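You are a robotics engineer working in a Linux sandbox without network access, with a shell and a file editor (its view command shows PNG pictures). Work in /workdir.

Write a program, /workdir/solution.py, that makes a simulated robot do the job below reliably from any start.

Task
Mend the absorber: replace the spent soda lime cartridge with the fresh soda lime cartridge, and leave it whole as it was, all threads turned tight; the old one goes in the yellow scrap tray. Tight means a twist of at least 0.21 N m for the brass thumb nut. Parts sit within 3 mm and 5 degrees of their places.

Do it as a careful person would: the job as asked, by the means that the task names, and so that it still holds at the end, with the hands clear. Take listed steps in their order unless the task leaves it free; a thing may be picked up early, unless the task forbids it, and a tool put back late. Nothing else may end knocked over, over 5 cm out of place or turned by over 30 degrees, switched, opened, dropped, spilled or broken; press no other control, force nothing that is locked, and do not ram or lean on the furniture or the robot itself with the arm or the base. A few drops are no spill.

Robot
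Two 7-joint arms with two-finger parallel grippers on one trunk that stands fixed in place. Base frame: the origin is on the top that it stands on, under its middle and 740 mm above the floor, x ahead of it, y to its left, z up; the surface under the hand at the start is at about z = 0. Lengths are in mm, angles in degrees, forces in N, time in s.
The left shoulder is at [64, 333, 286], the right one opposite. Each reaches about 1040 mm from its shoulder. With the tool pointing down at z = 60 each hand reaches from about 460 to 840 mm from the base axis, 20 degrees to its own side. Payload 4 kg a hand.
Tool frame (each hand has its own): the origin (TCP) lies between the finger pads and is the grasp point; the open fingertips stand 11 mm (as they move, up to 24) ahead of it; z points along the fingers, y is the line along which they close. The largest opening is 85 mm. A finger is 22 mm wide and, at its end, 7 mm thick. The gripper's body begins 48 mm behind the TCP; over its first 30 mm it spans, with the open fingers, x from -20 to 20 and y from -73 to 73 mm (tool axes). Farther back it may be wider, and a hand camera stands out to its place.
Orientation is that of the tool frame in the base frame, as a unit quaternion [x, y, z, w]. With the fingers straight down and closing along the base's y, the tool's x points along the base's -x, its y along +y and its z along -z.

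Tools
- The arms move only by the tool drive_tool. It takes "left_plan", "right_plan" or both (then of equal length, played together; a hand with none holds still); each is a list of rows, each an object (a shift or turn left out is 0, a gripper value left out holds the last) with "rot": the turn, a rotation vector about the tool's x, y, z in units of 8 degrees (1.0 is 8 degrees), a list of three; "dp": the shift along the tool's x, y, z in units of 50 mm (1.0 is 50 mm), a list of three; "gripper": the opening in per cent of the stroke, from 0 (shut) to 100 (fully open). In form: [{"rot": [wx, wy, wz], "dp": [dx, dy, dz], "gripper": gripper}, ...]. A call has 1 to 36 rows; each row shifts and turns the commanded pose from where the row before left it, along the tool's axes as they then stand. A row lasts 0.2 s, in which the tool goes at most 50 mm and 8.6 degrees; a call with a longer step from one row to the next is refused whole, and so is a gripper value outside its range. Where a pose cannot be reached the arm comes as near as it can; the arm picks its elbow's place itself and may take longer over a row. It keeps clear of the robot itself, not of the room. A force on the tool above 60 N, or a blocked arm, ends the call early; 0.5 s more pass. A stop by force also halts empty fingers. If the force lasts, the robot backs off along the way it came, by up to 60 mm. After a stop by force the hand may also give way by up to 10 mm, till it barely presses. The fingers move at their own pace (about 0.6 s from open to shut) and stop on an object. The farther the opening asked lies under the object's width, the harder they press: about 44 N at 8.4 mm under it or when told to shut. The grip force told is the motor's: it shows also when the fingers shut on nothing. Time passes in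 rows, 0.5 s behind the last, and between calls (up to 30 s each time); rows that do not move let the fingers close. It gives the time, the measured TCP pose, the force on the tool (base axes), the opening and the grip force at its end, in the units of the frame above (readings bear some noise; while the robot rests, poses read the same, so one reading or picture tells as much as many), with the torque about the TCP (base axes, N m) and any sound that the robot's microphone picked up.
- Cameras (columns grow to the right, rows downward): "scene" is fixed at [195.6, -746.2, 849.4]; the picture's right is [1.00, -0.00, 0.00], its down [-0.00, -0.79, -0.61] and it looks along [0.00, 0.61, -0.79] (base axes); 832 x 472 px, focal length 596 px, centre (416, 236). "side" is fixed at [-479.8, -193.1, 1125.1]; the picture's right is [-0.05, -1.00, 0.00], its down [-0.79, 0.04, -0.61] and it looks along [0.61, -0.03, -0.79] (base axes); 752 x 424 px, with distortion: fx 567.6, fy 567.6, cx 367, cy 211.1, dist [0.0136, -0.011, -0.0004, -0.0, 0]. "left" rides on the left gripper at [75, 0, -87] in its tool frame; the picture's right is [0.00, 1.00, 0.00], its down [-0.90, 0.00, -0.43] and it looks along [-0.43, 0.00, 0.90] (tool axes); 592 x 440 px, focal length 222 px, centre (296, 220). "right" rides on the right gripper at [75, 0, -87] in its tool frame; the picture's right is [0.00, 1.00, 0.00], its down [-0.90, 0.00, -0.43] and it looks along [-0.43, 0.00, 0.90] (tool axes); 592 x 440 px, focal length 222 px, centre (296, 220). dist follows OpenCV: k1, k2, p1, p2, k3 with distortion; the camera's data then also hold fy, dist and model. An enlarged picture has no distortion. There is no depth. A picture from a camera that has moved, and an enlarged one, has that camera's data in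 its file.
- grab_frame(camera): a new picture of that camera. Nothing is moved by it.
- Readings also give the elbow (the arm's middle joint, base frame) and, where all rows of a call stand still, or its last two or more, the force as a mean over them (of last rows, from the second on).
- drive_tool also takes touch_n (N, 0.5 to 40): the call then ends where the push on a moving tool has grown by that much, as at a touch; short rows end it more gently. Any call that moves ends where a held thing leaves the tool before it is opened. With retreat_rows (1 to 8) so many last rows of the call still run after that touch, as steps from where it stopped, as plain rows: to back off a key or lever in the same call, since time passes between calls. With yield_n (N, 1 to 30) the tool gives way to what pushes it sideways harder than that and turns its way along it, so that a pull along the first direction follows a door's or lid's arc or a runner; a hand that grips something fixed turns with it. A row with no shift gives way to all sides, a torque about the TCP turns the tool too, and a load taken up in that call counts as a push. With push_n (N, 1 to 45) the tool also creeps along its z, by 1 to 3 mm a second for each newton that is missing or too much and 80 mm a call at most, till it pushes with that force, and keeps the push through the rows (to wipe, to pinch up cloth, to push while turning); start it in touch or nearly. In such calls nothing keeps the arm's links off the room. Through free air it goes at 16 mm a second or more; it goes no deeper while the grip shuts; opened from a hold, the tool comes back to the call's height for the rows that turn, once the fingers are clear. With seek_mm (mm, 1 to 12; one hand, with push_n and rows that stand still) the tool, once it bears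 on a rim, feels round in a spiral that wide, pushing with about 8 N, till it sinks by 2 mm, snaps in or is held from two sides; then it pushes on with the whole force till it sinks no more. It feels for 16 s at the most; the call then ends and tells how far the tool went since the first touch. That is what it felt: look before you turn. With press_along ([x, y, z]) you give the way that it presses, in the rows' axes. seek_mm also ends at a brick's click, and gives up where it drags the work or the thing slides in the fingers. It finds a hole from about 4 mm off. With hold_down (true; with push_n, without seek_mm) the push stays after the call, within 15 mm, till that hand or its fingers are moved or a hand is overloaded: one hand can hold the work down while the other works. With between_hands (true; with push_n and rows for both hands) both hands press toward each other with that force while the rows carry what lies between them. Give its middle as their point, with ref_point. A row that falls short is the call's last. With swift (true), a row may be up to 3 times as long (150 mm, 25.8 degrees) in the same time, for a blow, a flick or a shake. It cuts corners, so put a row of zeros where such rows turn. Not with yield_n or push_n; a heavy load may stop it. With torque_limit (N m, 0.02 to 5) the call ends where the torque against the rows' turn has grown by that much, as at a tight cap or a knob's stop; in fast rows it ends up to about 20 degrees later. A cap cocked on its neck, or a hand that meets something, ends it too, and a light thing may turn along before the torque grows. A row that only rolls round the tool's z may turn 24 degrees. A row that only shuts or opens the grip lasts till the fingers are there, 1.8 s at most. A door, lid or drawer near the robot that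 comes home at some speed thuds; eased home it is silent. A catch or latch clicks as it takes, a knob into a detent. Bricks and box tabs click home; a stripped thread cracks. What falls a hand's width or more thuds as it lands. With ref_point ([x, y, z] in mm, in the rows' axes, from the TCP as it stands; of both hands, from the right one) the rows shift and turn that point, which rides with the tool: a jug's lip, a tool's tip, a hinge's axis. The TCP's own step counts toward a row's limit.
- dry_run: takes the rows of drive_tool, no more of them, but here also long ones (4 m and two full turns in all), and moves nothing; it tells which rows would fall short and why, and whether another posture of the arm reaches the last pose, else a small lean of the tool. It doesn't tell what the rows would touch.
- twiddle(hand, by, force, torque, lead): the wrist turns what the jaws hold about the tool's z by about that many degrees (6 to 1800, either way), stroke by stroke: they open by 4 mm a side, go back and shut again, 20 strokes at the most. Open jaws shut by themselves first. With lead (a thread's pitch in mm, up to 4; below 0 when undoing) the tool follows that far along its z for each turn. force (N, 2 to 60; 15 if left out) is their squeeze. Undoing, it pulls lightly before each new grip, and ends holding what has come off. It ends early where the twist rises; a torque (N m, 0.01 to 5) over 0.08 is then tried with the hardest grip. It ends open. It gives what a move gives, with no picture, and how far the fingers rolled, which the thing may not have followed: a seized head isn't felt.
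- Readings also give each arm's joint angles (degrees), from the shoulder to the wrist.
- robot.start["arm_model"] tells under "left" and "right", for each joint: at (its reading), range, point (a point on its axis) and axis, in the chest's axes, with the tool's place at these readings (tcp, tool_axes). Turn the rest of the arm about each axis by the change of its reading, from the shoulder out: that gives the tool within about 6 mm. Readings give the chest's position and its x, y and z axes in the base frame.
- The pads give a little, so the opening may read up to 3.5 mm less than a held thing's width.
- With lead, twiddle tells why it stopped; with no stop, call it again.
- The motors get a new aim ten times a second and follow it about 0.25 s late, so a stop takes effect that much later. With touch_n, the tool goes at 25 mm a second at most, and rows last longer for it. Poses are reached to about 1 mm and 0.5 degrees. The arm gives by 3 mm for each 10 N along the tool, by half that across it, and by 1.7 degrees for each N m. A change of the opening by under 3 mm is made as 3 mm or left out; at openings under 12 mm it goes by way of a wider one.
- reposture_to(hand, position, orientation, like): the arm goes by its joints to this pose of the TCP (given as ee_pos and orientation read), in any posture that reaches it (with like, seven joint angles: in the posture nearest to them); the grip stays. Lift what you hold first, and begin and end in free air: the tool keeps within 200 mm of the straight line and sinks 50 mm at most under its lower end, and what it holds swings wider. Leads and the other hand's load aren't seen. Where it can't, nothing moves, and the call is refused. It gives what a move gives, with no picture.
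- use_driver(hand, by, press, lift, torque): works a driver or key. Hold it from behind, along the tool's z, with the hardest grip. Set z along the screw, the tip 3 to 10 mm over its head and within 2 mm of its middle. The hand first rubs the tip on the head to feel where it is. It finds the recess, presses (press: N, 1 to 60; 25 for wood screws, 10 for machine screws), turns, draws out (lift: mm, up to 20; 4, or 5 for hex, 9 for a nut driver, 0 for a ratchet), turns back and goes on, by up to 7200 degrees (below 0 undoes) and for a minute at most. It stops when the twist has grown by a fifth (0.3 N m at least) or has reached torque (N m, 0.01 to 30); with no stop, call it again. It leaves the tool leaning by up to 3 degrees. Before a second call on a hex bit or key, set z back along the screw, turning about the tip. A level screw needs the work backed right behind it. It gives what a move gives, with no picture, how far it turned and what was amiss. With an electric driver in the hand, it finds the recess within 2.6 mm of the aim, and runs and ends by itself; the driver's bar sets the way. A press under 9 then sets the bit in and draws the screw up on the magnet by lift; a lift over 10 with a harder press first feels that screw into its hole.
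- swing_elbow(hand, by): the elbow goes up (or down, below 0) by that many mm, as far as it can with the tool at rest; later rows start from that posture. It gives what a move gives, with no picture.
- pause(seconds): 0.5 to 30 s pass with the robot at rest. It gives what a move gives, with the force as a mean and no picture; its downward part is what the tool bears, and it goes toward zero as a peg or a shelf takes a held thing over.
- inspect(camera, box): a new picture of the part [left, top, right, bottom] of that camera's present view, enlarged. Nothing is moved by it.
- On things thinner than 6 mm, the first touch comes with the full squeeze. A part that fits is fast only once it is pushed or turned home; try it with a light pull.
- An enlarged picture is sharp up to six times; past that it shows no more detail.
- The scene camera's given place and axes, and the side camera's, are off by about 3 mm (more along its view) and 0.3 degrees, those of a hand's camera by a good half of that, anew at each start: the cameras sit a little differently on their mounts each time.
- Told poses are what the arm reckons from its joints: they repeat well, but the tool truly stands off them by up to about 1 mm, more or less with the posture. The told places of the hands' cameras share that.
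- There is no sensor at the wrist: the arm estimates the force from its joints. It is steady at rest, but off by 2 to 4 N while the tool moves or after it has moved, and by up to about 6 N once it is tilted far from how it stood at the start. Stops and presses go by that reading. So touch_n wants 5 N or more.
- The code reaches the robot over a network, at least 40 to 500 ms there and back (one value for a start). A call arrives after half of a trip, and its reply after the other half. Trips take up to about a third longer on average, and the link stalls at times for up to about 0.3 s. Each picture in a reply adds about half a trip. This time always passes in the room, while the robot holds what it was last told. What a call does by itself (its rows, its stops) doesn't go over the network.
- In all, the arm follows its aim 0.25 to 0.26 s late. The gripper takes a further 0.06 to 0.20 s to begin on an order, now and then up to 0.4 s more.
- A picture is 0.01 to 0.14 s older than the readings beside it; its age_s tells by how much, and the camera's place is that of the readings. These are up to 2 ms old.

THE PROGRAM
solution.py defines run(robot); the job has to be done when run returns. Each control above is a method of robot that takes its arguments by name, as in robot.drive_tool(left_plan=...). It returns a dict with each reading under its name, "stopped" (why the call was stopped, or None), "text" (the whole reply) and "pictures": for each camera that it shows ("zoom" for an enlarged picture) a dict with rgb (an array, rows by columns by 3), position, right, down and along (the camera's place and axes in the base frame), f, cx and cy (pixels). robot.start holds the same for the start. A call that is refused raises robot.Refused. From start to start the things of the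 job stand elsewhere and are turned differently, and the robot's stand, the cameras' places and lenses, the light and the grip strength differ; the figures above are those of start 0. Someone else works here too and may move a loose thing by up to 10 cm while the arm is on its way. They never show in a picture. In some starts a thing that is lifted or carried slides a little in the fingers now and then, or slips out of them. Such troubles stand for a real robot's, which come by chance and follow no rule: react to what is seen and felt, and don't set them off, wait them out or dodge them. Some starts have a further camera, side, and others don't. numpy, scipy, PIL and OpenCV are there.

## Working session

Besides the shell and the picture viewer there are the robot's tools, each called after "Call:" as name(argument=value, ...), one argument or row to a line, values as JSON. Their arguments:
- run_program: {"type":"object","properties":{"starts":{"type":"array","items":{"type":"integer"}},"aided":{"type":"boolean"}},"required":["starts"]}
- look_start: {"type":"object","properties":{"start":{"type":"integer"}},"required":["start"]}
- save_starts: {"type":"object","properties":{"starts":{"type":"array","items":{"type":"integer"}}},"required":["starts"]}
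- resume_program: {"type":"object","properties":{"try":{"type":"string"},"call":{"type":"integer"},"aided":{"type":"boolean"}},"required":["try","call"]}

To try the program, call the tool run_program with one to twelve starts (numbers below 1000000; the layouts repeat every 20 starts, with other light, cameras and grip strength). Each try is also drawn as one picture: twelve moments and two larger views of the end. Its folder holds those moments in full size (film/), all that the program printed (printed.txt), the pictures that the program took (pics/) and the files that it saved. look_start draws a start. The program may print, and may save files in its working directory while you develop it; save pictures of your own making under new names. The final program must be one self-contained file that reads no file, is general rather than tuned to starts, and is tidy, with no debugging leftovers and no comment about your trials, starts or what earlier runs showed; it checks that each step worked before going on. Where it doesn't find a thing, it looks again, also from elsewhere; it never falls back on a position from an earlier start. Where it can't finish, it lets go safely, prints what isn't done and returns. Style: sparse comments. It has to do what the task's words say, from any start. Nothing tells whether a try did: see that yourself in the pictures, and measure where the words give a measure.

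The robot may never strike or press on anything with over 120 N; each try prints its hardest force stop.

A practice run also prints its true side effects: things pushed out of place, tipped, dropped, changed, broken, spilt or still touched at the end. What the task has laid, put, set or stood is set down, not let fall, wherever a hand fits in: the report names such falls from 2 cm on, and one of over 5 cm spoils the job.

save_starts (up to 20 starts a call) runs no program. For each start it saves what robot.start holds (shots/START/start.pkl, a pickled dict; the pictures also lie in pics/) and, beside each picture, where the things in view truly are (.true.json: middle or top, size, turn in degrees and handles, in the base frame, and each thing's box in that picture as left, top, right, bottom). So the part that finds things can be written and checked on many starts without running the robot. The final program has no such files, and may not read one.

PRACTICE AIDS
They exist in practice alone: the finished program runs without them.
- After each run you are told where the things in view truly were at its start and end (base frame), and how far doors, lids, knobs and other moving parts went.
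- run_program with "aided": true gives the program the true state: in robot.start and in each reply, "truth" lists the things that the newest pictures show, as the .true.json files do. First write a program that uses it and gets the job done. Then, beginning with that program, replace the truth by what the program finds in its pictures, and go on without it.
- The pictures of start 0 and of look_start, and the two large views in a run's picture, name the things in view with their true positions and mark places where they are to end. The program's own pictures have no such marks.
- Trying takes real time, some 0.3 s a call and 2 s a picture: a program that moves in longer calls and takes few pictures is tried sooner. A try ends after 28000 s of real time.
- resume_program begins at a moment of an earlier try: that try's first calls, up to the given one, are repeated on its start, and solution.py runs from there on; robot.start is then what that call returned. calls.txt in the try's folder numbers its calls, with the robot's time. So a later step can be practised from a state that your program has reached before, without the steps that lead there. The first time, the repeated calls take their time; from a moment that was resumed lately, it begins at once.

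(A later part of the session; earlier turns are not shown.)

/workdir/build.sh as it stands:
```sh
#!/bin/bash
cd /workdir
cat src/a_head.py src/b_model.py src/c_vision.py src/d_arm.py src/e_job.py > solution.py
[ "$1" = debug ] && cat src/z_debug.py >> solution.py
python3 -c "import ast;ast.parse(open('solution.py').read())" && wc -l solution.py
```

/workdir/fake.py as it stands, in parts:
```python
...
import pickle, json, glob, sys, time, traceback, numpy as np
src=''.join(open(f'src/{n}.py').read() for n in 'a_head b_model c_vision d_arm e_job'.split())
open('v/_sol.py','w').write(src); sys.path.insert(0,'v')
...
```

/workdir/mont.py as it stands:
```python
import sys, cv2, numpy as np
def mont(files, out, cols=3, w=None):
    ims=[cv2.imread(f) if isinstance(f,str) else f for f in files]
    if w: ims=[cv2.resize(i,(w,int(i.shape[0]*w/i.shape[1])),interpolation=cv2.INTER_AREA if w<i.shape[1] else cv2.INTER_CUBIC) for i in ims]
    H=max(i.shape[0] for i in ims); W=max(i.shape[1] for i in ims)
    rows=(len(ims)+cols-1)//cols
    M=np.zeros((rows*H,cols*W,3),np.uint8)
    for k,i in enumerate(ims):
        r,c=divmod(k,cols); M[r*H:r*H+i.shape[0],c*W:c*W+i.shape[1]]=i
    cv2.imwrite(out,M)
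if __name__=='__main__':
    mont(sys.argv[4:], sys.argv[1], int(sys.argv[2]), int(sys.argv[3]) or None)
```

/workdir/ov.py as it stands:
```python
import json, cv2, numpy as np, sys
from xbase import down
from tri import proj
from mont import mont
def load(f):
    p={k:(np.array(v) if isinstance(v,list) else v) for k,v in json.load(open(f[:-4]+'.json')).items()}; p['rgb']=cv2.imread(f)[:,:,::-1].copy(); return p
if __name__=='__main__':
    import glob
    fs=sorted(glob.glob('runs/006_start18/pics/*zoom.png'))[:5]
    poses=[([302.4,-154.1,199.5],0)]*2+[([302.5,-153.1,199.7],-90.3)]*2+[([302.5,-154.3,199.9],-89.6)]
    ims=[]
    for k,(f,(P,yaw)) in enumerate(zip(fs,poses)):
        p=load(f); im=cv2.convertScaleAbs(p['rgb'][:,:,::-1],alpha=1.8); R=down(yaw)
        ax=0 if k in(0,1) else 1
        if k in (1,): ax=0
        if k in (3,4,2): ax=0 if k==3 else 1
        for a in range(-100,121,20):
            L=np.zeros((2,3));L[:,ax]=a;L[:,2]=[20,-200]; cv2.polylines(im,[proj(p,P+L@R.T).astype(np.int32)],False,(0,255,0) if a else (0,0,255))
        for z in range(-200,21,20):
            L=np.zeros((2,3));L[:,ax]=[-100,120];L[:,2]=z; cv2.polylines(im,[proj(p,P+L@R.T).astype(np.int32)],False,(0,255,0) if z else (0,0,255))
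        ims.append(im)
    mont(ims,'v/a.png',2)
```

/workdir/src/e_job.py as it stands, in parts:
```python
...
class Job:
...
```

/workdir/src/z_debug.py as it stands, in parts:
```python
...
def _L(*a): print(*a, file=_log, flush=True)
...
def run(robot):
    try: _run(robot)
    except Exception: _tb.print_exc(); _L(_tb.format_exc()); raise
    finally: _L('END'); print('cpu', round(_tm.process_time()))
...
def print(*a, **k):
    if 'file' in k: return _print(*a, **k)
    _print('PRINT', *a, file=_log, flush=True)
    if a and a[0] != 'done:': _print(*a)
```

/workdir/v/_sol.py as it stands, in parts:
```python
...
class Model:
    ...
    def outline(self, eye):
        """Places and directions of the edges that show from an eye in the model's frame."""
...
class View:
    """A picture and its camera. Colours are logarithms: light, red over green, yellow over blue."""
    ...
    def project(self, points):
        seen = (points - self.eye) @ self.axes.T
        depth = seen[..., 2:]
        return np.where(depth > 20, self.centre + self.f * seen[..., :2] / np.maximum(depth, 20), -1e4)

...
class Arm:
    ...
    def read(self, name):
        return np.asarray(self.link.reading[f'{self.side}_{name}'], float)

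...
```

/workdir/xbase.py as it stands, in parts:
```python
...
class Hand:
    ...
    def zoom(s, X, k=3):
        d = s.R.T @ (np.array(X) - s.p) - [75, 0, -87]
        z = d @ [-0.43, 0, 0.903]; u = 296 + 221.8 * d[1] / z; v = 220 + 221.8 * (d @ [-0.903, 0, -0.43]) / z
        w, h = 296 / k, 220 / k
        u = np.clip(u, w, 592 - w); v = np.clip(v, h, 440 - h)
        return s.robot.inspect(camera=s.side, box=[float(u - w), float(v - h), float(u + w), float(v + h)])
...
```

Call:
run_program(
  starts=[5,11,14,17],
  aided=true,
)

```text
start 5: the program crashed; ended at 7 s after 4 calls; force stops 0; side effects: none; picture: runs/008_start5/film.png
truly, at the start (base frame, mm): fresh soda lime cartridge middle [108.0, -175.0, 34.0], turned -123.0 degrees; seal ring middle [207.0, -118.0, 96.0], turned -45.0 degrees; clamp lid middle [207.0, -118.0, 116.0], turned -45.0 degrees; brass thumb nut middle [169.0, -80.0, 121.0], turned -45.0 degrees; brass thumb nut middle [245.0, -156.0, 121.0], turned -45.0 degrees; spent soda lime cartridge middle [207.0, -118.0, 64.0], turned -45.0 degrees; yellow scrap tray top [290.0, -341.0, 4.0], turned -81.0 degrees; leaflet middle [408.0, 58.0, 133.0], turned -36.0 degrees; scrap tray middle [290.0, -341.0, 15.0], turned -81.0 degrees
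truly, at the end (base frame, mm): fresh soda lime cartridge middle [108.0, -175.0, 34.0], turned -123.0 degrees; seal ring middle [207.0, -118.0, 96.0], turned -45.0 degrees; clamp lid middle [207.0, -118.0, 116.0], turned -45.0 degrees; brass thumb nut middle [169.0, -80.0, 121.0], turned -45.0 degrees; brass thumb nut middle [245.0, -156.0, 121.0], turned -45.0 degrees; spent soda lime cartridge middle [207.0, -118.0, 64.0], turned -45.0 degrees; yellow scrap tray top [290.0, -341.0, 4.0], turned -81.0 degrees; leaflet middle [408.0, 58.0, 133.0], turned -36.0 degrees; scrap tray middle [290.0, -341.0, 15.0], turned -81.0 degrees
Traceback (most recent call last):
  File "solution.py", line 1324, in run
    try: _run(robot)
         ~~~~^^^^^^^
  File "solution.py", line 1265, in run
    steps[0][1]()
    ~~~~~~~~~~~^^
  File "solution.py", line 907, in survey
    self.attempt(self.find_absorber)
    ~~~~~~~~~~~~^^^^^^^^^^^^^^^^^^^^
  File "solution.py", line 1140, in attempt
    return step(*arguments)
  File "solution.py", line 1315, in g
    try: r = f(self, *a, **k)
             ~^^^^^^^^^^^^^^^
  File "solution.py", line 787, in find_absorber
    view = arm.camera.look()
  File "solution.py", line 445, in look
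    picture = self.link.call('inspect', camera=self.name, box=box)['pictures']['zoom']
              ~~~~~~~~~~~~~~^^^^^^^^^^^^^^^^^^^^^^^^^^^^^^^^^^^^^^
  File "solution.py", line 1288, in _dcall
    if name == 'inspect': _L(f"#{_S['n']} t{r['t']:.0f} inspect {k['camera']}"); return r
                                            ~^^^^^
KeyError: 't'
cpu 1
Traceback (most recent call last):
  File "solution.py", line 1324, in run
    try: _run(robot)
         ~~~~^^^^^^^
  File "solution.py", line 1265, in run
    steps[0][1]()
    ~~~~~~~~~~~^^
  File "solution.py", line 907, in survey
    self.attempt(self.find_absorber)
    ~~~~~~~~~~~~^^^^^^^^^^^^^^^^^^^^
  File "solution.py", line 1140, in attempt
    return step(*arguments)
  File "solution.py", line 1315, in g
    try: r = f(self, *a, **k)
             ~^^^^^^^^^^^^^^^
  File "solution.py", line 787, in find_absorber
    view = arm.camera.look()
  File "solution.py", line 445, in look
    picture = self.link.call('inspect', camera=self.name, box=box)['pictures']['zoom']
              ~~~~~~~~~~~~~~^^^^^^^^^^^^^^^^^^^^^^^^^^^^^^^^^^^^^^
  File "solution.py", line 1288, in _dcall
    if name == 'inspect': _L(f"#{_S['n']} t{r['t']:.0f} inspect {k['camera']}"); return r
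                                            ~^^^^^
KeyError: 't'

start 11: the program crashed; ended at 11 s after 5 calls; force stops 0; side effects: none; picture: runs/008_start11/film.png
truly, at the start (base frame, mm): fresh soda lime cartridge middle [184.0, 364.0, 34.0], turned 41.0 degrees; seal ring middle [271.0, 182.0, 96.0], turned -135.0 degrees; clamp lid middle [271.0, 182.0, 116.0], turned -135.0 degrees; brass thumb nut middle [309.0, 220.0, 121.0], turned -135.0 degrees; brass thumb nut middle [233.0, 144.0, 121.0], turned -135.0 degrees; spent soda lime cartridge middle [271.0, 182.0, 64.0], turned -135.0 degrees; yellow scrap tray top [141.0, -88.0, 4.0], turned -117.0 degrees; leaflet middle [513.0, 12.0, 133.0], turned -119.0 degrees; scrap tray middle [141.0, -88.0, 15.0], turned -117.0 degrees
truly, at the end (base frame, mm): fresh soda lime cartridge middle [184.0, 364.0, 34.0], turned 41.0 degrees; seal ring middle [271.0, 182.0, 96.0], turned -135.0 degrees; clamp lid middle [271.0, 182.0, 116.0], turned -135.0 degrees; brass thumb nut middle [309.0, 220.0, 121.0], turned -135.0 degrees; brass thumb nut middle [233.0, 144.0, 121.0], turned -135.0 degrees; spent soda lime cartridge middle [271.0, 182.0, 64.0], turned -135.0 degrees; yellow scrap tray top [141.0, -88.0, 4.0], turned -117.0 degrees; leaflet middle [513.0, 12.0, 133.0], turned -119.0 degrees; scrap tray middle [141.0, -88.0, 15.0], turned -117.0 degrees
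Traceback (most recent call last):
  File "solution.py", line 1324, in run
    try: _run(robot)
         ~~~~^^^^^^^
  File "solution.py", line 1265, in run
    steps[0][1]()
    ~~~~~~~~~~~^^
  File "solution.py", line 907, in survey
    self.attempt(self.find_absorber)
    ~~~~~~~~~~~~^^^^^^^^^^^^^^^^^^^^
  File "solution.py", line 1140, in attempt
    return step(*arguments)
  File "solution.py", line 1315, in g
    try: r = f(self, *a, **k)
             ~^^^^^^^^^^^^^^^
  File "solution.py", line 787, in find_absorber
    view = arm.camera.look()
  File "solution.py", line 445, in look
    picture = self.link.call('inspect', camera=self.name, box=box)['pictures']['zoom']
              ~~~~~~~~~~~~~~^^^^^^^^^^^^^^^^^^^^^^^^^^^^^^^^^^^^^^
  File "solution.py", line 1288, in _dcall
    if name == 'inspect': _L(f"#{_S['n']} t{r['t']:.0f} inspect {k['camera']}"); return r
                                            ~^^^^^
KeyError: 't'
cpu 1
Traceback (most recent call last):
  File "solution.py", line 1324, in run
    try: _run(robot)
         ~~~~^^^^^^^
  File "solution.py", line 1265, in run
    steps[0][1]()
    ~~~~~~~~~~~^^
  File "solution.py", line 907, in survey
    self.attempt(self.find_absorber)
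    ~~~~~~~~~~~~^^^^^^^^^^^^^^^^^^^^
  File "solution.py", line 1140, in attempt
    return step(*arguments)
  File "solution.py", line 1315, in g
    try: r = f(self, *a, **k)
             ~^^^^^^^^^^^^^^^
  File "solution.py", line 787, in find_absorber
    view = arm.camera.look()
  File "solution.py", line 445, in look
    picture = self.link.call('inspect', camera=self.name, box=box)['pictures']['zoom']
              ~~~~~~~~~~~~~~^^^^^^^^^^^^^^^^^^^^^^^^^^^^^^^^^^^^^^
  File "solution.py", line 1288, in _dcall
    if name == 'inspect': _L(f"#{_S['n']} t{r['t']:.0f} inspect {k['camera']}"); return r
                                            ~^^^^^
KeyError: 't'

start 14: the program crashed; ended at 9 s after 5 calls; force stops 0; side effects: none; picture: runs/008_start14/film.png
truly, at the start (base frame, mm): fresh soda lime cartridge middle [117.0, 122.0, 34.0], turned -176.0 degrees; seal ring middle [172.0, -83.0, 96.0], turned -45.0 degrees; clamp lid middle [172.0, -83.0, 116.0], turned -45.0 degrees; brass thumb nut middle [134.0, -45.0, 121.0], turned -45.0 degrees; brass thumb nut middle [210.0, -121.0, 121.0], turned -45.0 degrees; spent soda lime cartridge middle [172.0, -83.0, 64.0], turned -45.0 degrees; yellow scrap tray top [316.0, -299.0, 4.0], turned -35.0 degrees; leaflet middle [414.0, 55.0, 133.0], turned -44.0 degrees; leaflet middle [603.0, 349.0, 133.0], turned 135.0 degrees; scrap tray middle [316.0, -299.0, 15.0], turned -35.0 degrees
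truly, at the end (base frame, mm): fresh soda lime cartridge middle [117.0, 122.0, 34.0], turned -176.0 degrees; seal ring middle [172.0, -83.0, 96.0], turned -45.0 degrees; clamp lid middle [172.0, -83.0, 116.0], turned -45.0 degrees; brass thumb nut middle [134.0, -45.0, 121.0], turned -45.0 degrees; brass thumb nut middle [210.0, -121.0, 121.0], turned -45.0 degrees; spent soda lime cartridge middle [172.0, -83.0, 64.0], turned -45.0 degrees; yellow scrap tray top [316.0, -299.0, 4.0], turned -35.0 degrees; leaflet middle [414.0, 55.0, 133.0], turned -44.0 degrees; scrap tray middle [316.0, -299.0, 15.0], turned -35.0 degrees
Traceback (most recent call last):
  File "solution.py", line 1324, in run
    try: _run(robot)
         ~~~~^^^^^^^
  File "solution.py", line 1265, in run
    steps[0][1]()
    ~~~~~~~~~~~^^
  File "solution.py", line 907, in survey
    self.attempt(self.find_absorber)
    ~~~~~~~~~~~~^^^^^^^^^^^^^^^^^^^^
  File "solution.py", line 1140, in attempt
    return step(*arguments)
  File "solution.py", line 1315, in g
    try: r = f(self, *a, **k)
             ~^^^^^^^^^^^^^^^
  File "solution.py", line 787, in find_absorber
    view = arm.camera.look()
  File "solution.py", line 445, in look
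    picture = self.link.call('inspect', camera=self.name, box=box)['pictures']['zoom']
              ~~~~~~~~~~~~~~^^^^^^^^^^^^^^^^^^^^^^^^^^^^^^^^^^^^^^
  File "solution.py", line 1288, in _dcall
    if name == 'inspect': _L(f"#{_S['n']} t{r['t']:.0f} inspect {k['camera']}"); return r
                                            ~^^^^^
KeyError: 't'
cpu 1
Traceback (most recent call last):
  File "solution.py", line 1324, in run
    try: _run(robot)
         ~~~~^^^^^^^
  File "solution.py", line 1265, in run
    steps[0][1]()
    ~~~~~~~~~~~^^
  File "solution.py", line 907, in survey
    self.attempt(self.find_absorber)
    ~~~~~~~~~~~~^^^^^^^^^^^^^^^^^^^^
  File "solution.py", line 1140, in attempt
    return step(*arguments)
  File "solution.py", line 1315, in g
    try: r = f(self, *a, **k)
             ~^^^^^^^^^^^^^^^
  File "solution.py", line 787, in find_absorber
    view = arm.camera.look()
  File "solution.py", line 445, in look
    picture = self.link.call('inspect', camera=self.name, box=box)['pictures']['zoom']
              ~~~~~~~~~~~~~~^^^^^^^^^^^^^^^^^^^^^^^^^^^^^^^^^^^^^^
  File "solution.py", line 1288, in _dcall
    if name == 'inspect': _L(f"#{_S['n']} t{r['t']:.0f} inspect {k['camera']}"); return r
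                                            ~^^^^^
KeyError: 't'

start 17: the program crashed; ended at 8 s after 4 calls; force stops 0; side effects: none; picture: runs/008_start17/film.png
truly, at the start (base frame, mm): fresh soda lime cartridge middle [210.0, -45.0, 34.0], turned 140.0 degrees; seal ring middle [263.0, -180.0, 96.0], turned -90.0 degrees; clamp lid middle [263.0, -180.0, 116.0], turned -90.0 degrees; brass thumb nut middle [263.0, -126.0, 121.0], turned -90.0 degrees; brass thumb nut middle [263.0, -234.0, 121.0], turned -90.0 degrees; spent soda lime cartridge middle [263.0, -180.0, 64.0], turned -90.0 degrees; yellow scrap tray top [269.0, -432.0, 4.0], turned -113.0 degrees; leaflet middle [557.0, -248.0, 133.0], turned -106.0 degrees; scrap tray middle [269.0, -432.0, 15.0], turned -113.0 degrees
truly, at the end (base frame, mm): fresh soda lime cartridge middle [210.0, -45.0, 34.0], turned 140.0 degrees; seal ring middle [263.0, -180.0, 96.0], turned -90.0 degrees; clamp lid middle [263.0, -180.0, 116.0], turned -90.0 degrees; brass thumb nut middle [263.0, -126.0, 121.0], turned -90.0 degrees; brass thumb nut middle [263.0, -234.0, 121.0], turned -90.0 degrees; spent soda lime cartridge middle [263.0, -180.0, 64.0], turned -90.0 degrees; yellow scrap tray top [269.0, -432.0, 4.0], turned -113.0 degrees; leaflet middle [557.0, -248.0, 133.0], turned -106.0 degrees; scrap tray middle [269.0, -432.0, 15.0], turned -113.0 degrees
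Traceback (most recent call last):
  File "solution.py", line 1324, in run
    try: _run(robot)
         ~~~~^^^^^^^
  File "solution.py", line 1265, in run
    steps[0][1]()
    ~~~~~~~~~~~^^
  File "solution.py", line 907, in survey
    self.attempt(self.find_absorber)
    ~~~~~~~~~~~~^^^^^^^^^^^^^^^^^^^^
  File "solution.py", line 1140, in attempt
    return step(*arguments)
  File "solution.py", line 1315, in g
    try: r = f(self, *a, **k)
             ~^^^^^^^^^^^^^^^
  File "solution.py", line 787, in find_absorber
    view = arm.camera.look()
  File "solution.py", line 445, in look
    picture = self.link.call('inspect', camera=self.name, box=box)['pictures']['zoom']
              ~~~~~~~~~~~~~~^^^^^^^^^^^^^^^^^^^^^^^^^^^^^^^^^^^^^^
  File "solution.py", line 1288, in _dcall
    if name == 'inspect': _L(f"#{_S['n']} t{r['t']:.0f} inspect {k['camera']}"); return r
                                            ~^^^^^
KeyError: 't'
cpu 1
Traceback (most recent call last):
  File "solution.py", line 1324, in run
    try: _run(robot)
         ~~~~^^^^^^^
  File "solution.py", line 1265, in run
    steps[0][1]()
    ~~~~~~~~~~~^^
  File "solution.py", line 907, in survey
    self.attempt(self.find_absorber)
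    ~~~~~~~~~~~~^^^^^^^^^^^^^^^^^^^^
  File "solution.py", line 1140, in attempt
    return step(*arguments)
  File "solution.py", line 1315, in g
    try: r = f(self, *a, **k)
             ~^^^^^^^^^^^^^^^
  File "solution.py", line 787, in find_absorber
    view = arm.camera.look()
  File "solution.py", line 445, in look
    picture = self.link.call('inspect', camera=self.name, box=box)['pictures']['zoom']
              ~~~~~~~~~~~~~~^^^^^^^^^^^^^^^^^^^^^^^^^^^^^^^^^^^^^^
  File "solution.py", line 1288, in _dcall
    if name == 'inspect': _L(f"#{_S['n']} t{r['t']:.0f} inspect {k['camera']}"); return r
                                            ~^^^^^
KeyError: 't'
```

```bash
cd /workdir && python3 - <<'EOF'
s=open('src/z_debug.py').read()
s=s.replace("""_L(f"#{_S['n']} t{r['t']:.0f} inspect {k['camera']}")""","""_L(f"#{_S['n']} inspect {k['camera']}")""")
s=s.replace("except Exception: _tb.print_exc(); _L(_tb.format_exc()); raise","except Exception as e: _L(_tb.format_exc()); print('CRASH', repr(e))")
open('src/z_debug.py','w').write(s)
EOF
./build.sh debug; cat runs/008_start14/log.txt | head; ls runs/008_start14/pics; cat runs/008_start14/calls.txt | cut -c1-200
```

```text
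1331 solution.py
> find_absorber
#1 t4 drive r n13 g[]  -> [  59.8 -630.3  399.5 -219.8   -0.3] w85.1 F[ 0.8  0.1 -1.6] Mz0.09 q3 60 
#2 t6 drive l n7 g[85]  -> [ 378.1  -83.3  330.3 -135.2   -0.1] w85.1 F[1.0 0.1 0.6] Mz-0.07 q3 8 
#3 t8 drive l n7 g[85]  -> [192.8 -90.9 329.5 -82.8  -0.1] w85.1 F[ 1.4 -0.5  0.1] Mz-0.11 q3 12 
#4 t9 drive l n1 g[85]  -> [168.7 -86.7 330.2 -75.3   0.1] w85.1 F[ 1.0 -0.2 -0.3] Mz-0.09 q3 12 
Traceback (most recent call last):
  File "solution.py", line 1324, in run
    try: _run(robot)
         ~~~~^^^^^^^
  File "solution.py", line 1265, in run
000_left.json
000_left.png
000_right.json
000_right.png
000_scene.json
000_scene.png
000_side.json
000_side.png
006_zoom.json
006_zoom.png
1 3.5 s drive_tool
2 5.8 s drive_tool
3 7.8 s drive_tool
4 8.6 s drive_tool
5 8.6 s inspect
```

Call:
run_program(
  starts=[11,14],
  aided=true,
)

```text
start 11: the program ran to its end; ended at 438 s after 189 calls; force stops 0; side effects: abs spent is still touched; picture: runs/009_start11/film.png
truly, at the start (base frame, mm): fresh soda lime cartridge middle [184.0, 364.0, 34.0], turned 41.0 degrees; seal ring middle [271.0, 182.0, 96.0], turned -135.0 degrees; clamp lid middle [271.0, 182.0, 116.0], turned -135.0 degrees; brass thumb nut middle [309.0, 220.0, 121.0], turned -135.0 degrees; brass thumb nut middle [233.0, 144.0, 121.0], turned -135.0 degrees; spent soda lime cartridge middle [271.0, 182.0, 64.0], turned -135.0 degrees; yellow scrap tray top [141.0, -88.0, 4.0], turned -117.0 degrees; leaflet middle [513.0, 12.0, 133.0], turned -119.0 degrees; scrap tray middle [141.0, -88.0, 15.0], turned -117.0 degrees
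truly, at the end (base frame, mm): fresh soda lime cartridge middle [184.0, 364.0, 34.0], turned 41.0 degrees; seal ring middle [181.0, 38.0, 6.0], turned -135.0 degrees; clamp lid middle [181.0, 272.0, 15.0], turned -180.0 degrees; brass thumb nut middle [127.0, 217.0, 8.0], turned -129.0 degrees; brass thumb nut middle [127.0, 110.0, 8.0], turned -157.0 degrees; spent soda lime cartridge middle [57.0, 629.0, 380.0], turned 70.0 degrees; yellow scrap tray top [141.0, -88.0, 4.0], turned -117.0 degrees; scrap tray middle [141.0, -88.0, 15.0], turned -117.0 degrees; leaflet middle [513.0, 12.0, 133.0], turned -119.0 degrees
spent cartridge: the tray has moved
Stopped: the spent cartridge was not found. Not done: put the spent cartridge in the tray; seat the fresh cartridge; put the seal ring back; put the lid back; tighten the first nut; tighten the second nut
cpu 19

start 14: the program ran to its end; ended at 419 s after 217 calls; force stops 0; side effects: none; picture: runs/009_start14/film.png
truly, at the start (base frame, mm): fresh soda lime cartridge middle [117.0, 122.0, 34.0], turned -176.0 degrees; seal ring middle [172.0, -83.0, 96.0], turned -45.0 degrees; clamp lid middle [172.0, -83.0, 116.0], turned -45.0 degrees; brass thumb nut middle [134.0, -45.0, 121.0], turned -45.0 degrees; brass thumb nut middle [210.0, -121.0, 121.0], turned -45.0 degrees; spent soda lime cartridge middle [172.0, -83.0, 64.0], turned -45.0 degrees; yellow scrap tray top [316.0, -299.0, 4.0], turned -35.0 degrees; leaflet middle [414.0, 55.0, 133.0], turned -44.0 degrees; leaflet middle [603.0, 349.0, 133.0], turned 135.0 degrees; scrap tray middle [316.0, -299.0, 15.0], turned -35.0 degrees
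truly, at the end (base frame, mm): fresh soda lime cartridge middle [117.0, 122.0, 34.0], turned -176.0 degrees; seal ring middle [226.0, -227.0, 6.0], turned -30.0 degrees; clamp lid middle [388.0, -174.0, 15.0], turned -45.0 degrees; brass thumb nut middle [100.0, -173.0, 8.0], turned 27.0 degrees; brass thumb nut middle [154.0, -226.0, 8.0], turned 29.0 degrees; spent soda lime cartridge middle [299.0, -252.0, 45.0], turned -77.0 degrees; yellow scrap tray top [316.0, -298.0, 4.0], turned -35.0 degrees; scrap tray middle [316.0, -298.0, 15.0], turned -35.0 degrees; leaflet middle [414.0, 55.0, 133.0], turned -44.0 degrees
spent cartridge: the tray has moved
spent cartridge: the spent cartridge is not where it was
spent cartridge: the spent cartridge is not where it was
spent cartridge: the spent cartridge is not where it was
spent cartridge: the spent cartridge is not where it was
spent cartridge: the spent cartridge is not where it was
spent cartridge: the spent cartridge is not where it was
spent cartridge: the spent cartridge is not where it was
Stopped: the spent cartridge could not be brought to its place. Not done: put the spent cartridge in the tray; seat the fresh cartridge; put the seal ring back; put the lid back; tighten the first nut; tighten the second nut
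The hand could not be drawn well clear: drive_tool was refused: 100.11764705882354 is not a number from 0 to 100
cpu 31
```

```bash
cd /workdir && grep -v "^#\|TEXT" runs/009_start14/log.txt | cut -c1-150 | head -75; grep -n "put tray" runs/009_start14/log.txt
```

```text
> find_absorber
   S1 absorber v1 score 0.84 [169.1 -83.9   0.0] yaw-45.2 lean0.0 cpu0.7 true [172.0, -83.0] z102.0 yaw-45.0 tilt0
> calibrate
  cal [171.5 -83.2   0.0] -44.92585408314641 [ 0.5 -1.4 -2.3] [11.8 35.1]
   S2 leaflet v4 score 0.32 [399.2  40.2 132.5] yaw-44.4 lean60.0 cpu1.4 true [414.0, 55.0] z0.0 yaw-44.0 tilt0
   S3 scrap tray v4 score 0.54 [ 316.6 -300.3    0.0] yaw145.4 lean0.0 cpu0.9 true [316.0, -299.0] z0.0 yaw-35.0 tilt0
   S4 fresh cartridge v4 score 0.82 [116.5 120.3   0.0] yaw0.0 lean0.0 cpu1.7 true [117.0, 122.0] z0.0 yaw-176.0 tilt0
PRINT done: find the absorber, the tray and the fresh cartridge
> take thumb nut [133.2 -45.0 141.0 -74.9   0.0]
> unscrew thumb nut
   S5 thumb nut v1 score 0.83 [133.4 -45.2 113.8] yaw0.0 lean0.0 cpu0.1 true [134.0, -45.0] z114.0 yaw-45.0 tilt0
   S6 thumb nut v1 score 0.72 [133.6 -44.8 113.7] yaw0.0 lean0.0 cpu0.1 true [134.0, -45.0] z114.0 yaw-45.0 tilt0
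> put table[  99.5 -173.2    0.0] [  99.5 -173.2   27.0 -149.9    0.0]
> aim_load table[  99.5 -173.2    0.0]
   S7 thumb nut v1 score 0.68 [  98.6 -173.9   27.5] yaw-170.7 lean0.0 cpu0.2 true [99.0, -173.0] z27.0 yaw27.0 tilt0
   S8 thumb nut v1 score 0.68 [  98.4 -174.1   27.6] yaw-170.7 lean1.2 cpu0.1 true [99.0, -173.0] z27.0 yaw27.0 tilt0
  = [  99.7 -172.2   24.5 -150.0   -0.0]
> lower [  99.7 -172.2   24.5 -150.0   -0.0] 0.0
  = 1.0453919452917546
   S9 thumb nut v1 score 0.82 [  99.3 -173.2    0.0] yaw0.0 lean0.0 cpu0.2 true [100.0, -173.0] z0.0 yaw27.0 tilt0
PRINT done: take off the first nut
> take thumb nut [ 209.7 -121.3  141.0  -74.9    0.0]
> unscrew thumb nut
   S10 thumb nut v1 score 0.83 [ 209.7 -120.8  113.5] yaw0.0 lean0.0 cpu0.1 true [210.0, -121.0] z114.0 yaw-45.0 tilt0
   S11 thumb nut v1 score 0.71 [ 209.9 -121.2  113.5] yaw0.0 lean0.0 cpu0.1 true [210.0, -121.0] z114.0 yaw-45.0 tilt0
> put table[ 153.5 -227.2    0.0] [ 153.5 -227.2   27.0   15.1    0.0]
> aim_load table[ 153.5 -227.2    0.0]
   S12 thumb nut v1 score 0.81 [ 151.8 -228.1   24.2] yaw-12.8 lean0.0 cpu0.2 true [152.0, -228.0] z25.0 yaw29.0 tilt0
   S13 thumb nut v1 score 0.82 [ 153.4 -227.7   25.7] yaw-12.9 lean2.4 cpu0.2 true [152.0, -228.0] z25.0 yaw29.0 tilt0
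  = [ 155.6 -226.2   27.5   15.3   -0.1]
> lower [ 155.6 -226.2   27.5   15.3   -0.1] 0.0
  = -0.7526798916163386
   S14 thumb nut v1 score 0.88 [ 154.0 -226.7    0.0] yaw0.0 lean0.0 cpu0.2 true [154.0, -226.0] z0.0 yaw29.0 tilt0
PRINT done: take off the second nut
> take clamp lid [171.5 -83.2 140.5 -44.9   0.0]
   S15 clamp lid v1 score 0.61 [171.5 -82.9 101.9] yaw134.5 lean0.0 cpu0.1 true [172.0, -83.0] z102.0 yaw-46.0 tilt0
   S16 clamp lid v1 score 0.51 [172.1 -82.9 102.1] yaw134.4 lean0.0 cpu0.2 true [172.0, -83.0] z102.0 yaw-46.0 tilt0
> put table[ 387.5 -173.2    0.0] [ 387.5 -173.2   38.5  -44.9    0.0]
> aim_load table[ 387.5 -173.2    0.0]
   S17 clamp lid v1 score 0.68 [ 387.1 -174.1   23.9] yaw134.8 lean0.0 cpu0.1 true [388.0, -174.0] z24.0 yaw-45.0 tilt0
   S18 clamp lid v1 score 0.67 [ 387.4 -174.5   24.2] yaw134.8 lean0.1 cpu0.2 true [388.0, -174.0] z24.0 yaw-45.0 tilt0
  = [ 387.8 -173.3   38.6  -45.0   -0.0]
> lower [ 387.8 -173.3   38.6  -45.0   -0.0] 0.0
  = 0.0020800928715800637
   S19 clamp lid v1 score 0.82 [ 387.4 -175.0    0.0] yaw134.9 lean0.0 cpu0.3 true [388.0, -174.0] z0.0 yaw-45.0 tilt0
PRINT done: take off the lid
> take seal ring [171.5 -83.2 112.5 -59.9   0.0]
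   S20 seal ring v1 score 0.91 [171.2 -83.0  89.8] yaw0.0 lean0.0 cpu0.1 true [172.0, -83.0] z90.0 yaw-45.0 tilt0
   S21 seal ring v1 score 0.84 [171.2 -83.1  89.8] yaw0.0 lean0.0 cpu0.1 true [172.0, -83.0] z90.0 yaw-45.0 tilt0
> put table[ 225.5 -227.2    0.0] [ 225.5 -227.2   22.5  -44.9    0.0]
> aim_load table[ 225.5 -227.2    0.0]
   S22 seal ring v1 score 0.91 [ 225.5 -226.9   25.1] yaw15.3 lean0.0 cpu0.1 true [226.0, -227.0] z25.0 yaw-30.0 tilt0
   S23 seal ring v1 score 0.91 [ 225.0 -226.3   24.2] yaw15.3 lean1.0 cpu0.1 true [226.0, -227.0] z25.0 yaw-30.0 tilt0
  = [ 226.0 -227.3   22.7  -44.8   -0.1]
> lower [ 226.0 -227.3   22.7  -44.8   -0.1] 0.0
  = -0.2766060409407416
   S24 seal ring v1 score 0.97 [ 226.0 -227.6    0.0] yaw0.0 lean0.0 cpu0.1 true [226.0, -227.0] z0.0 yaw-30.0 tilt0
PRINT done: take off the seal ring
> take spent cartridge [171.5 -83.2  82.0 -74.9   0.0]
   S25 spent cartridge v1 score 0.93 [171.6 -82.9  29.8] yaw0.0 lean0.0 cpu0.2 true [172.0, -83.0] z30.0 yaw-45.0 tilt0
   S26 spent cartridge v1 score 0.88 [171.4 -82.8  29.7] yaw0.0 lean0.0 cpu0.2 true [172.0, -83.0] z30.0 yaw-45.0 tilt0
> put tray[ 316.6 -300.3    4.0] [ 316.6 -300.3   56.0  -75.0    0.0]
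   S27 scrap tray v1 score 0.43 [ 315.6 -300.3    0.0] yaw145.4 lean0.0 cpu0.2 true [316.0, -299.0] z0.0 yaw-35.0 tilt0
> hunt scrap tray
   S28 scrap tray v1 score 0.62 [ 313.4 -299.5    0.0] yaw145.0 lean0.0 cpu0.3 true [316.0, -298.0] z0.0 yaw-35.0 tilt0
! put: the tray has moved
PRINT spent cartridge: the tray has moved
> recover spent cartridge
   S29 spent cartridge v1 score 0.00 [ 335.2 -302.9  151.1] yaw0.0 lean0.0 cpu0.0 true [299.0, -252.0] z-2.0 yaw-77.0 tilt55
> hunt spent cartridge
   S30 spent cartridge v1 score 0.33 [ 307.4 -267.6    4.0] yaw0.0 lean0.0 cpu0.3 true [299.0, -252.0] z-2.0 yaw-77.0 tilt55
   S31 spent cartridge v1 score 0.00 [ 141.5 -602.2    0.0] yaw0.0 lean0.0 cpu0.2 true [299.0, -252.0] z-2.0 yaw-77.0 tilt55
   S32 spent cartridge v2 score 0.17 [ 307.4 -267.6    4.0] yaw0.0 lean0.0 cpu0.5 true [299.0, -252.0] z-2.0 yaw-77.0 tilt55
   S33 spent cartridge v1 score 0.00 [ 141.4 -601.6    0.0] yaw0.0 lean0.0 cpu0.2 true [299.0, -252.0] z-2.0 yaw-77.0 tilt55
   S34 spent cartridge v3 score 0.17 [ 307.4 -267.6    4.0] yaw0.0 lean0.0 cpu0.6 true [299.0, -252.0] z-2.0 yaw-77.0 tilt55
211:> put tray[ 316.6 -300.3    4.0] [ 316.6 -300.3   56.0  -75.0    0.0]
```

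View /workdir/runs/009_start14/film.png

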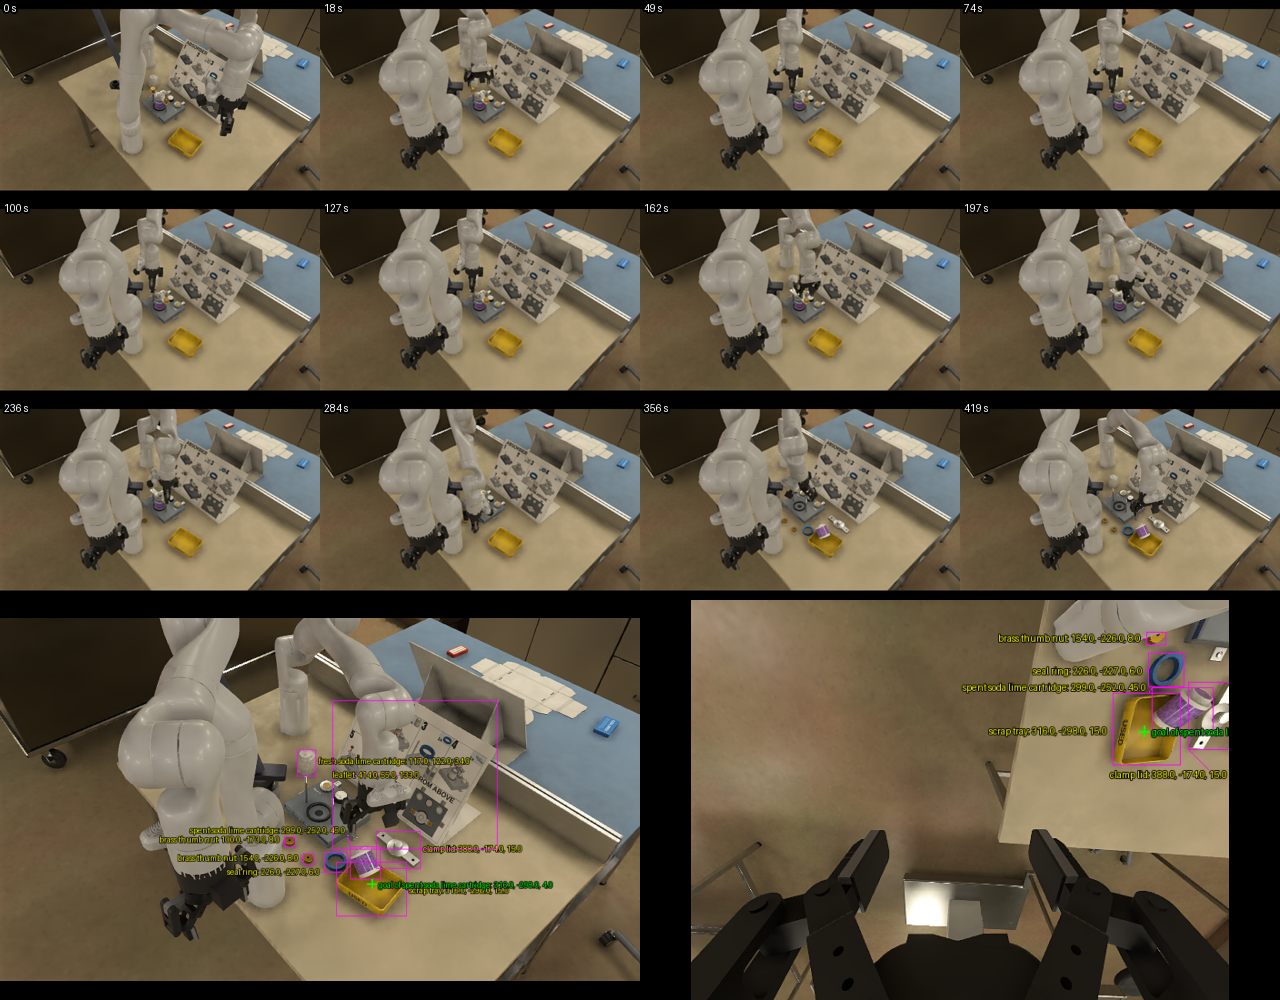

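```bash
cd /workdir && cat > sv.py <<'EOF'
"""Shows saved searches: python3 sv.py cols RUN:k ..."""
import pickle, sys, glob, json, time, numpy as np
src=''.join(open(f'src/{n}.py').read() for n in 'a_head b_model c_vision d_arm e_job'.split())
exec(src)
from mont import mont
from ov import load
np.set_printoptions(suppress=True, precision=2, linewidth=200)
class Rb: pass
rb=Rb(); rb.start=pickle.load(open('shots/0/start.pkl','rb')); J=Job(rb)
TH={t.name:t for t in J.loose+[J.absorber,J.leaflet]}
def get(run,k):
    d=pickle.load(open(f'runs/{run}/s{k:03d}.pkl','rb')); pics=[]
    for p in d['pics']:
        if isinstance(p,dict): p=dict(p); p['rgb']=cv2.imdecode(p['rgb'],1)
        else: p=pic(run,p)
        pics.append(p)
    d['pics']=pics; d['views']=[View(p,s,d['table']) for p,s in zip(pics,d['shifts'])]; d['thing']=TH[d['name']]
    return d
def pic(run,call):
    calls=[l.split() for l in open(f'runs/{run}/calls.txt')]; ins=[int(c[0]) for c in calls if c[3]=='inspect']
    return load(sorted(glob.glob(f'runs/{run}/pics/*zoom.png'))[ins.index(call)])
def draw(p,v,pts=None,col=(0,255,0),im=None):
    if im is None: im=cv2.convertScaleAbs(p['rgb'][:,:,::-1],alpha=1.25)
    for q in v.project(pts) if pts is not None else []:
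        if abs(q).max()<5000: cv2.circle(im,tuple(((q+0.5)*16-8).astype(int)),14,col,-1,cv2.LINE_AA,4)
    return im
def show(d,r=None,label=''):
    sc,foot,axes=r or d['r']; ims=[]
    for p,v in zip(d['pics'],d['views']):
        pts,_=d['thing'].model.outline((v.eye-foot)@axes); im=draw(p,v,foot+pts[::2]@axes.T)
        cv2.putText(im,f"{label} {d['name']} {sc:.2f}",(5,20),0,0.6,(0,0,255),2); ims.append(cv2.resize(im,(592,440)))
    return ims
if __name__=='__main__':
    ims=[]
    for a in sys.argv[2:]:
        run,ks=a.split(':')
        for k in ks.split(','): ims+=show(get(run,int(k)),label=k)
    mont(ims,'v/a.png',int(sys.argv[1]))
EOF
grep "leaflet\|scrap tray v\|cal " runs/009_start11/log.txt | cut -c1-150; python3 sv.py 3 009_start14:2,27,28
```

```text
  cal [271.0 181.9   0.0] -135.16637887244968 [ 2.2  0.1 -3.5] [ 0.8 16.8]
   S2 leaflet v4 score 0.27 [495.4  19.8 132.5] yaw-119.1 lean60.0 cpu1.4 true [513.0, 12.0] z0.0 yaw-119.0 tilt0
   S3 scrap tray v4 score 0.74 [137.4 -85.5   0.0] yaw63.0 lean0.0 cpu1.3 true [141.0, -88.0] z0.0 yaw-117.0 tilt0
   S27 scrap tray v1 score 0.41 [139.5 -87.2   0.0] yaw65.2 lean0.0 cpu0.3 true [141.0, -88.0] z0.0 yaw-117.0 tilt0
   S28 scrap tray v1 score 0.93 [139.7 -86.6   0.0] yaw63.1 lean0.0 cpu0.4 true [141.0, -88.0] z0.0 yaw-117.0 tilt0
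```

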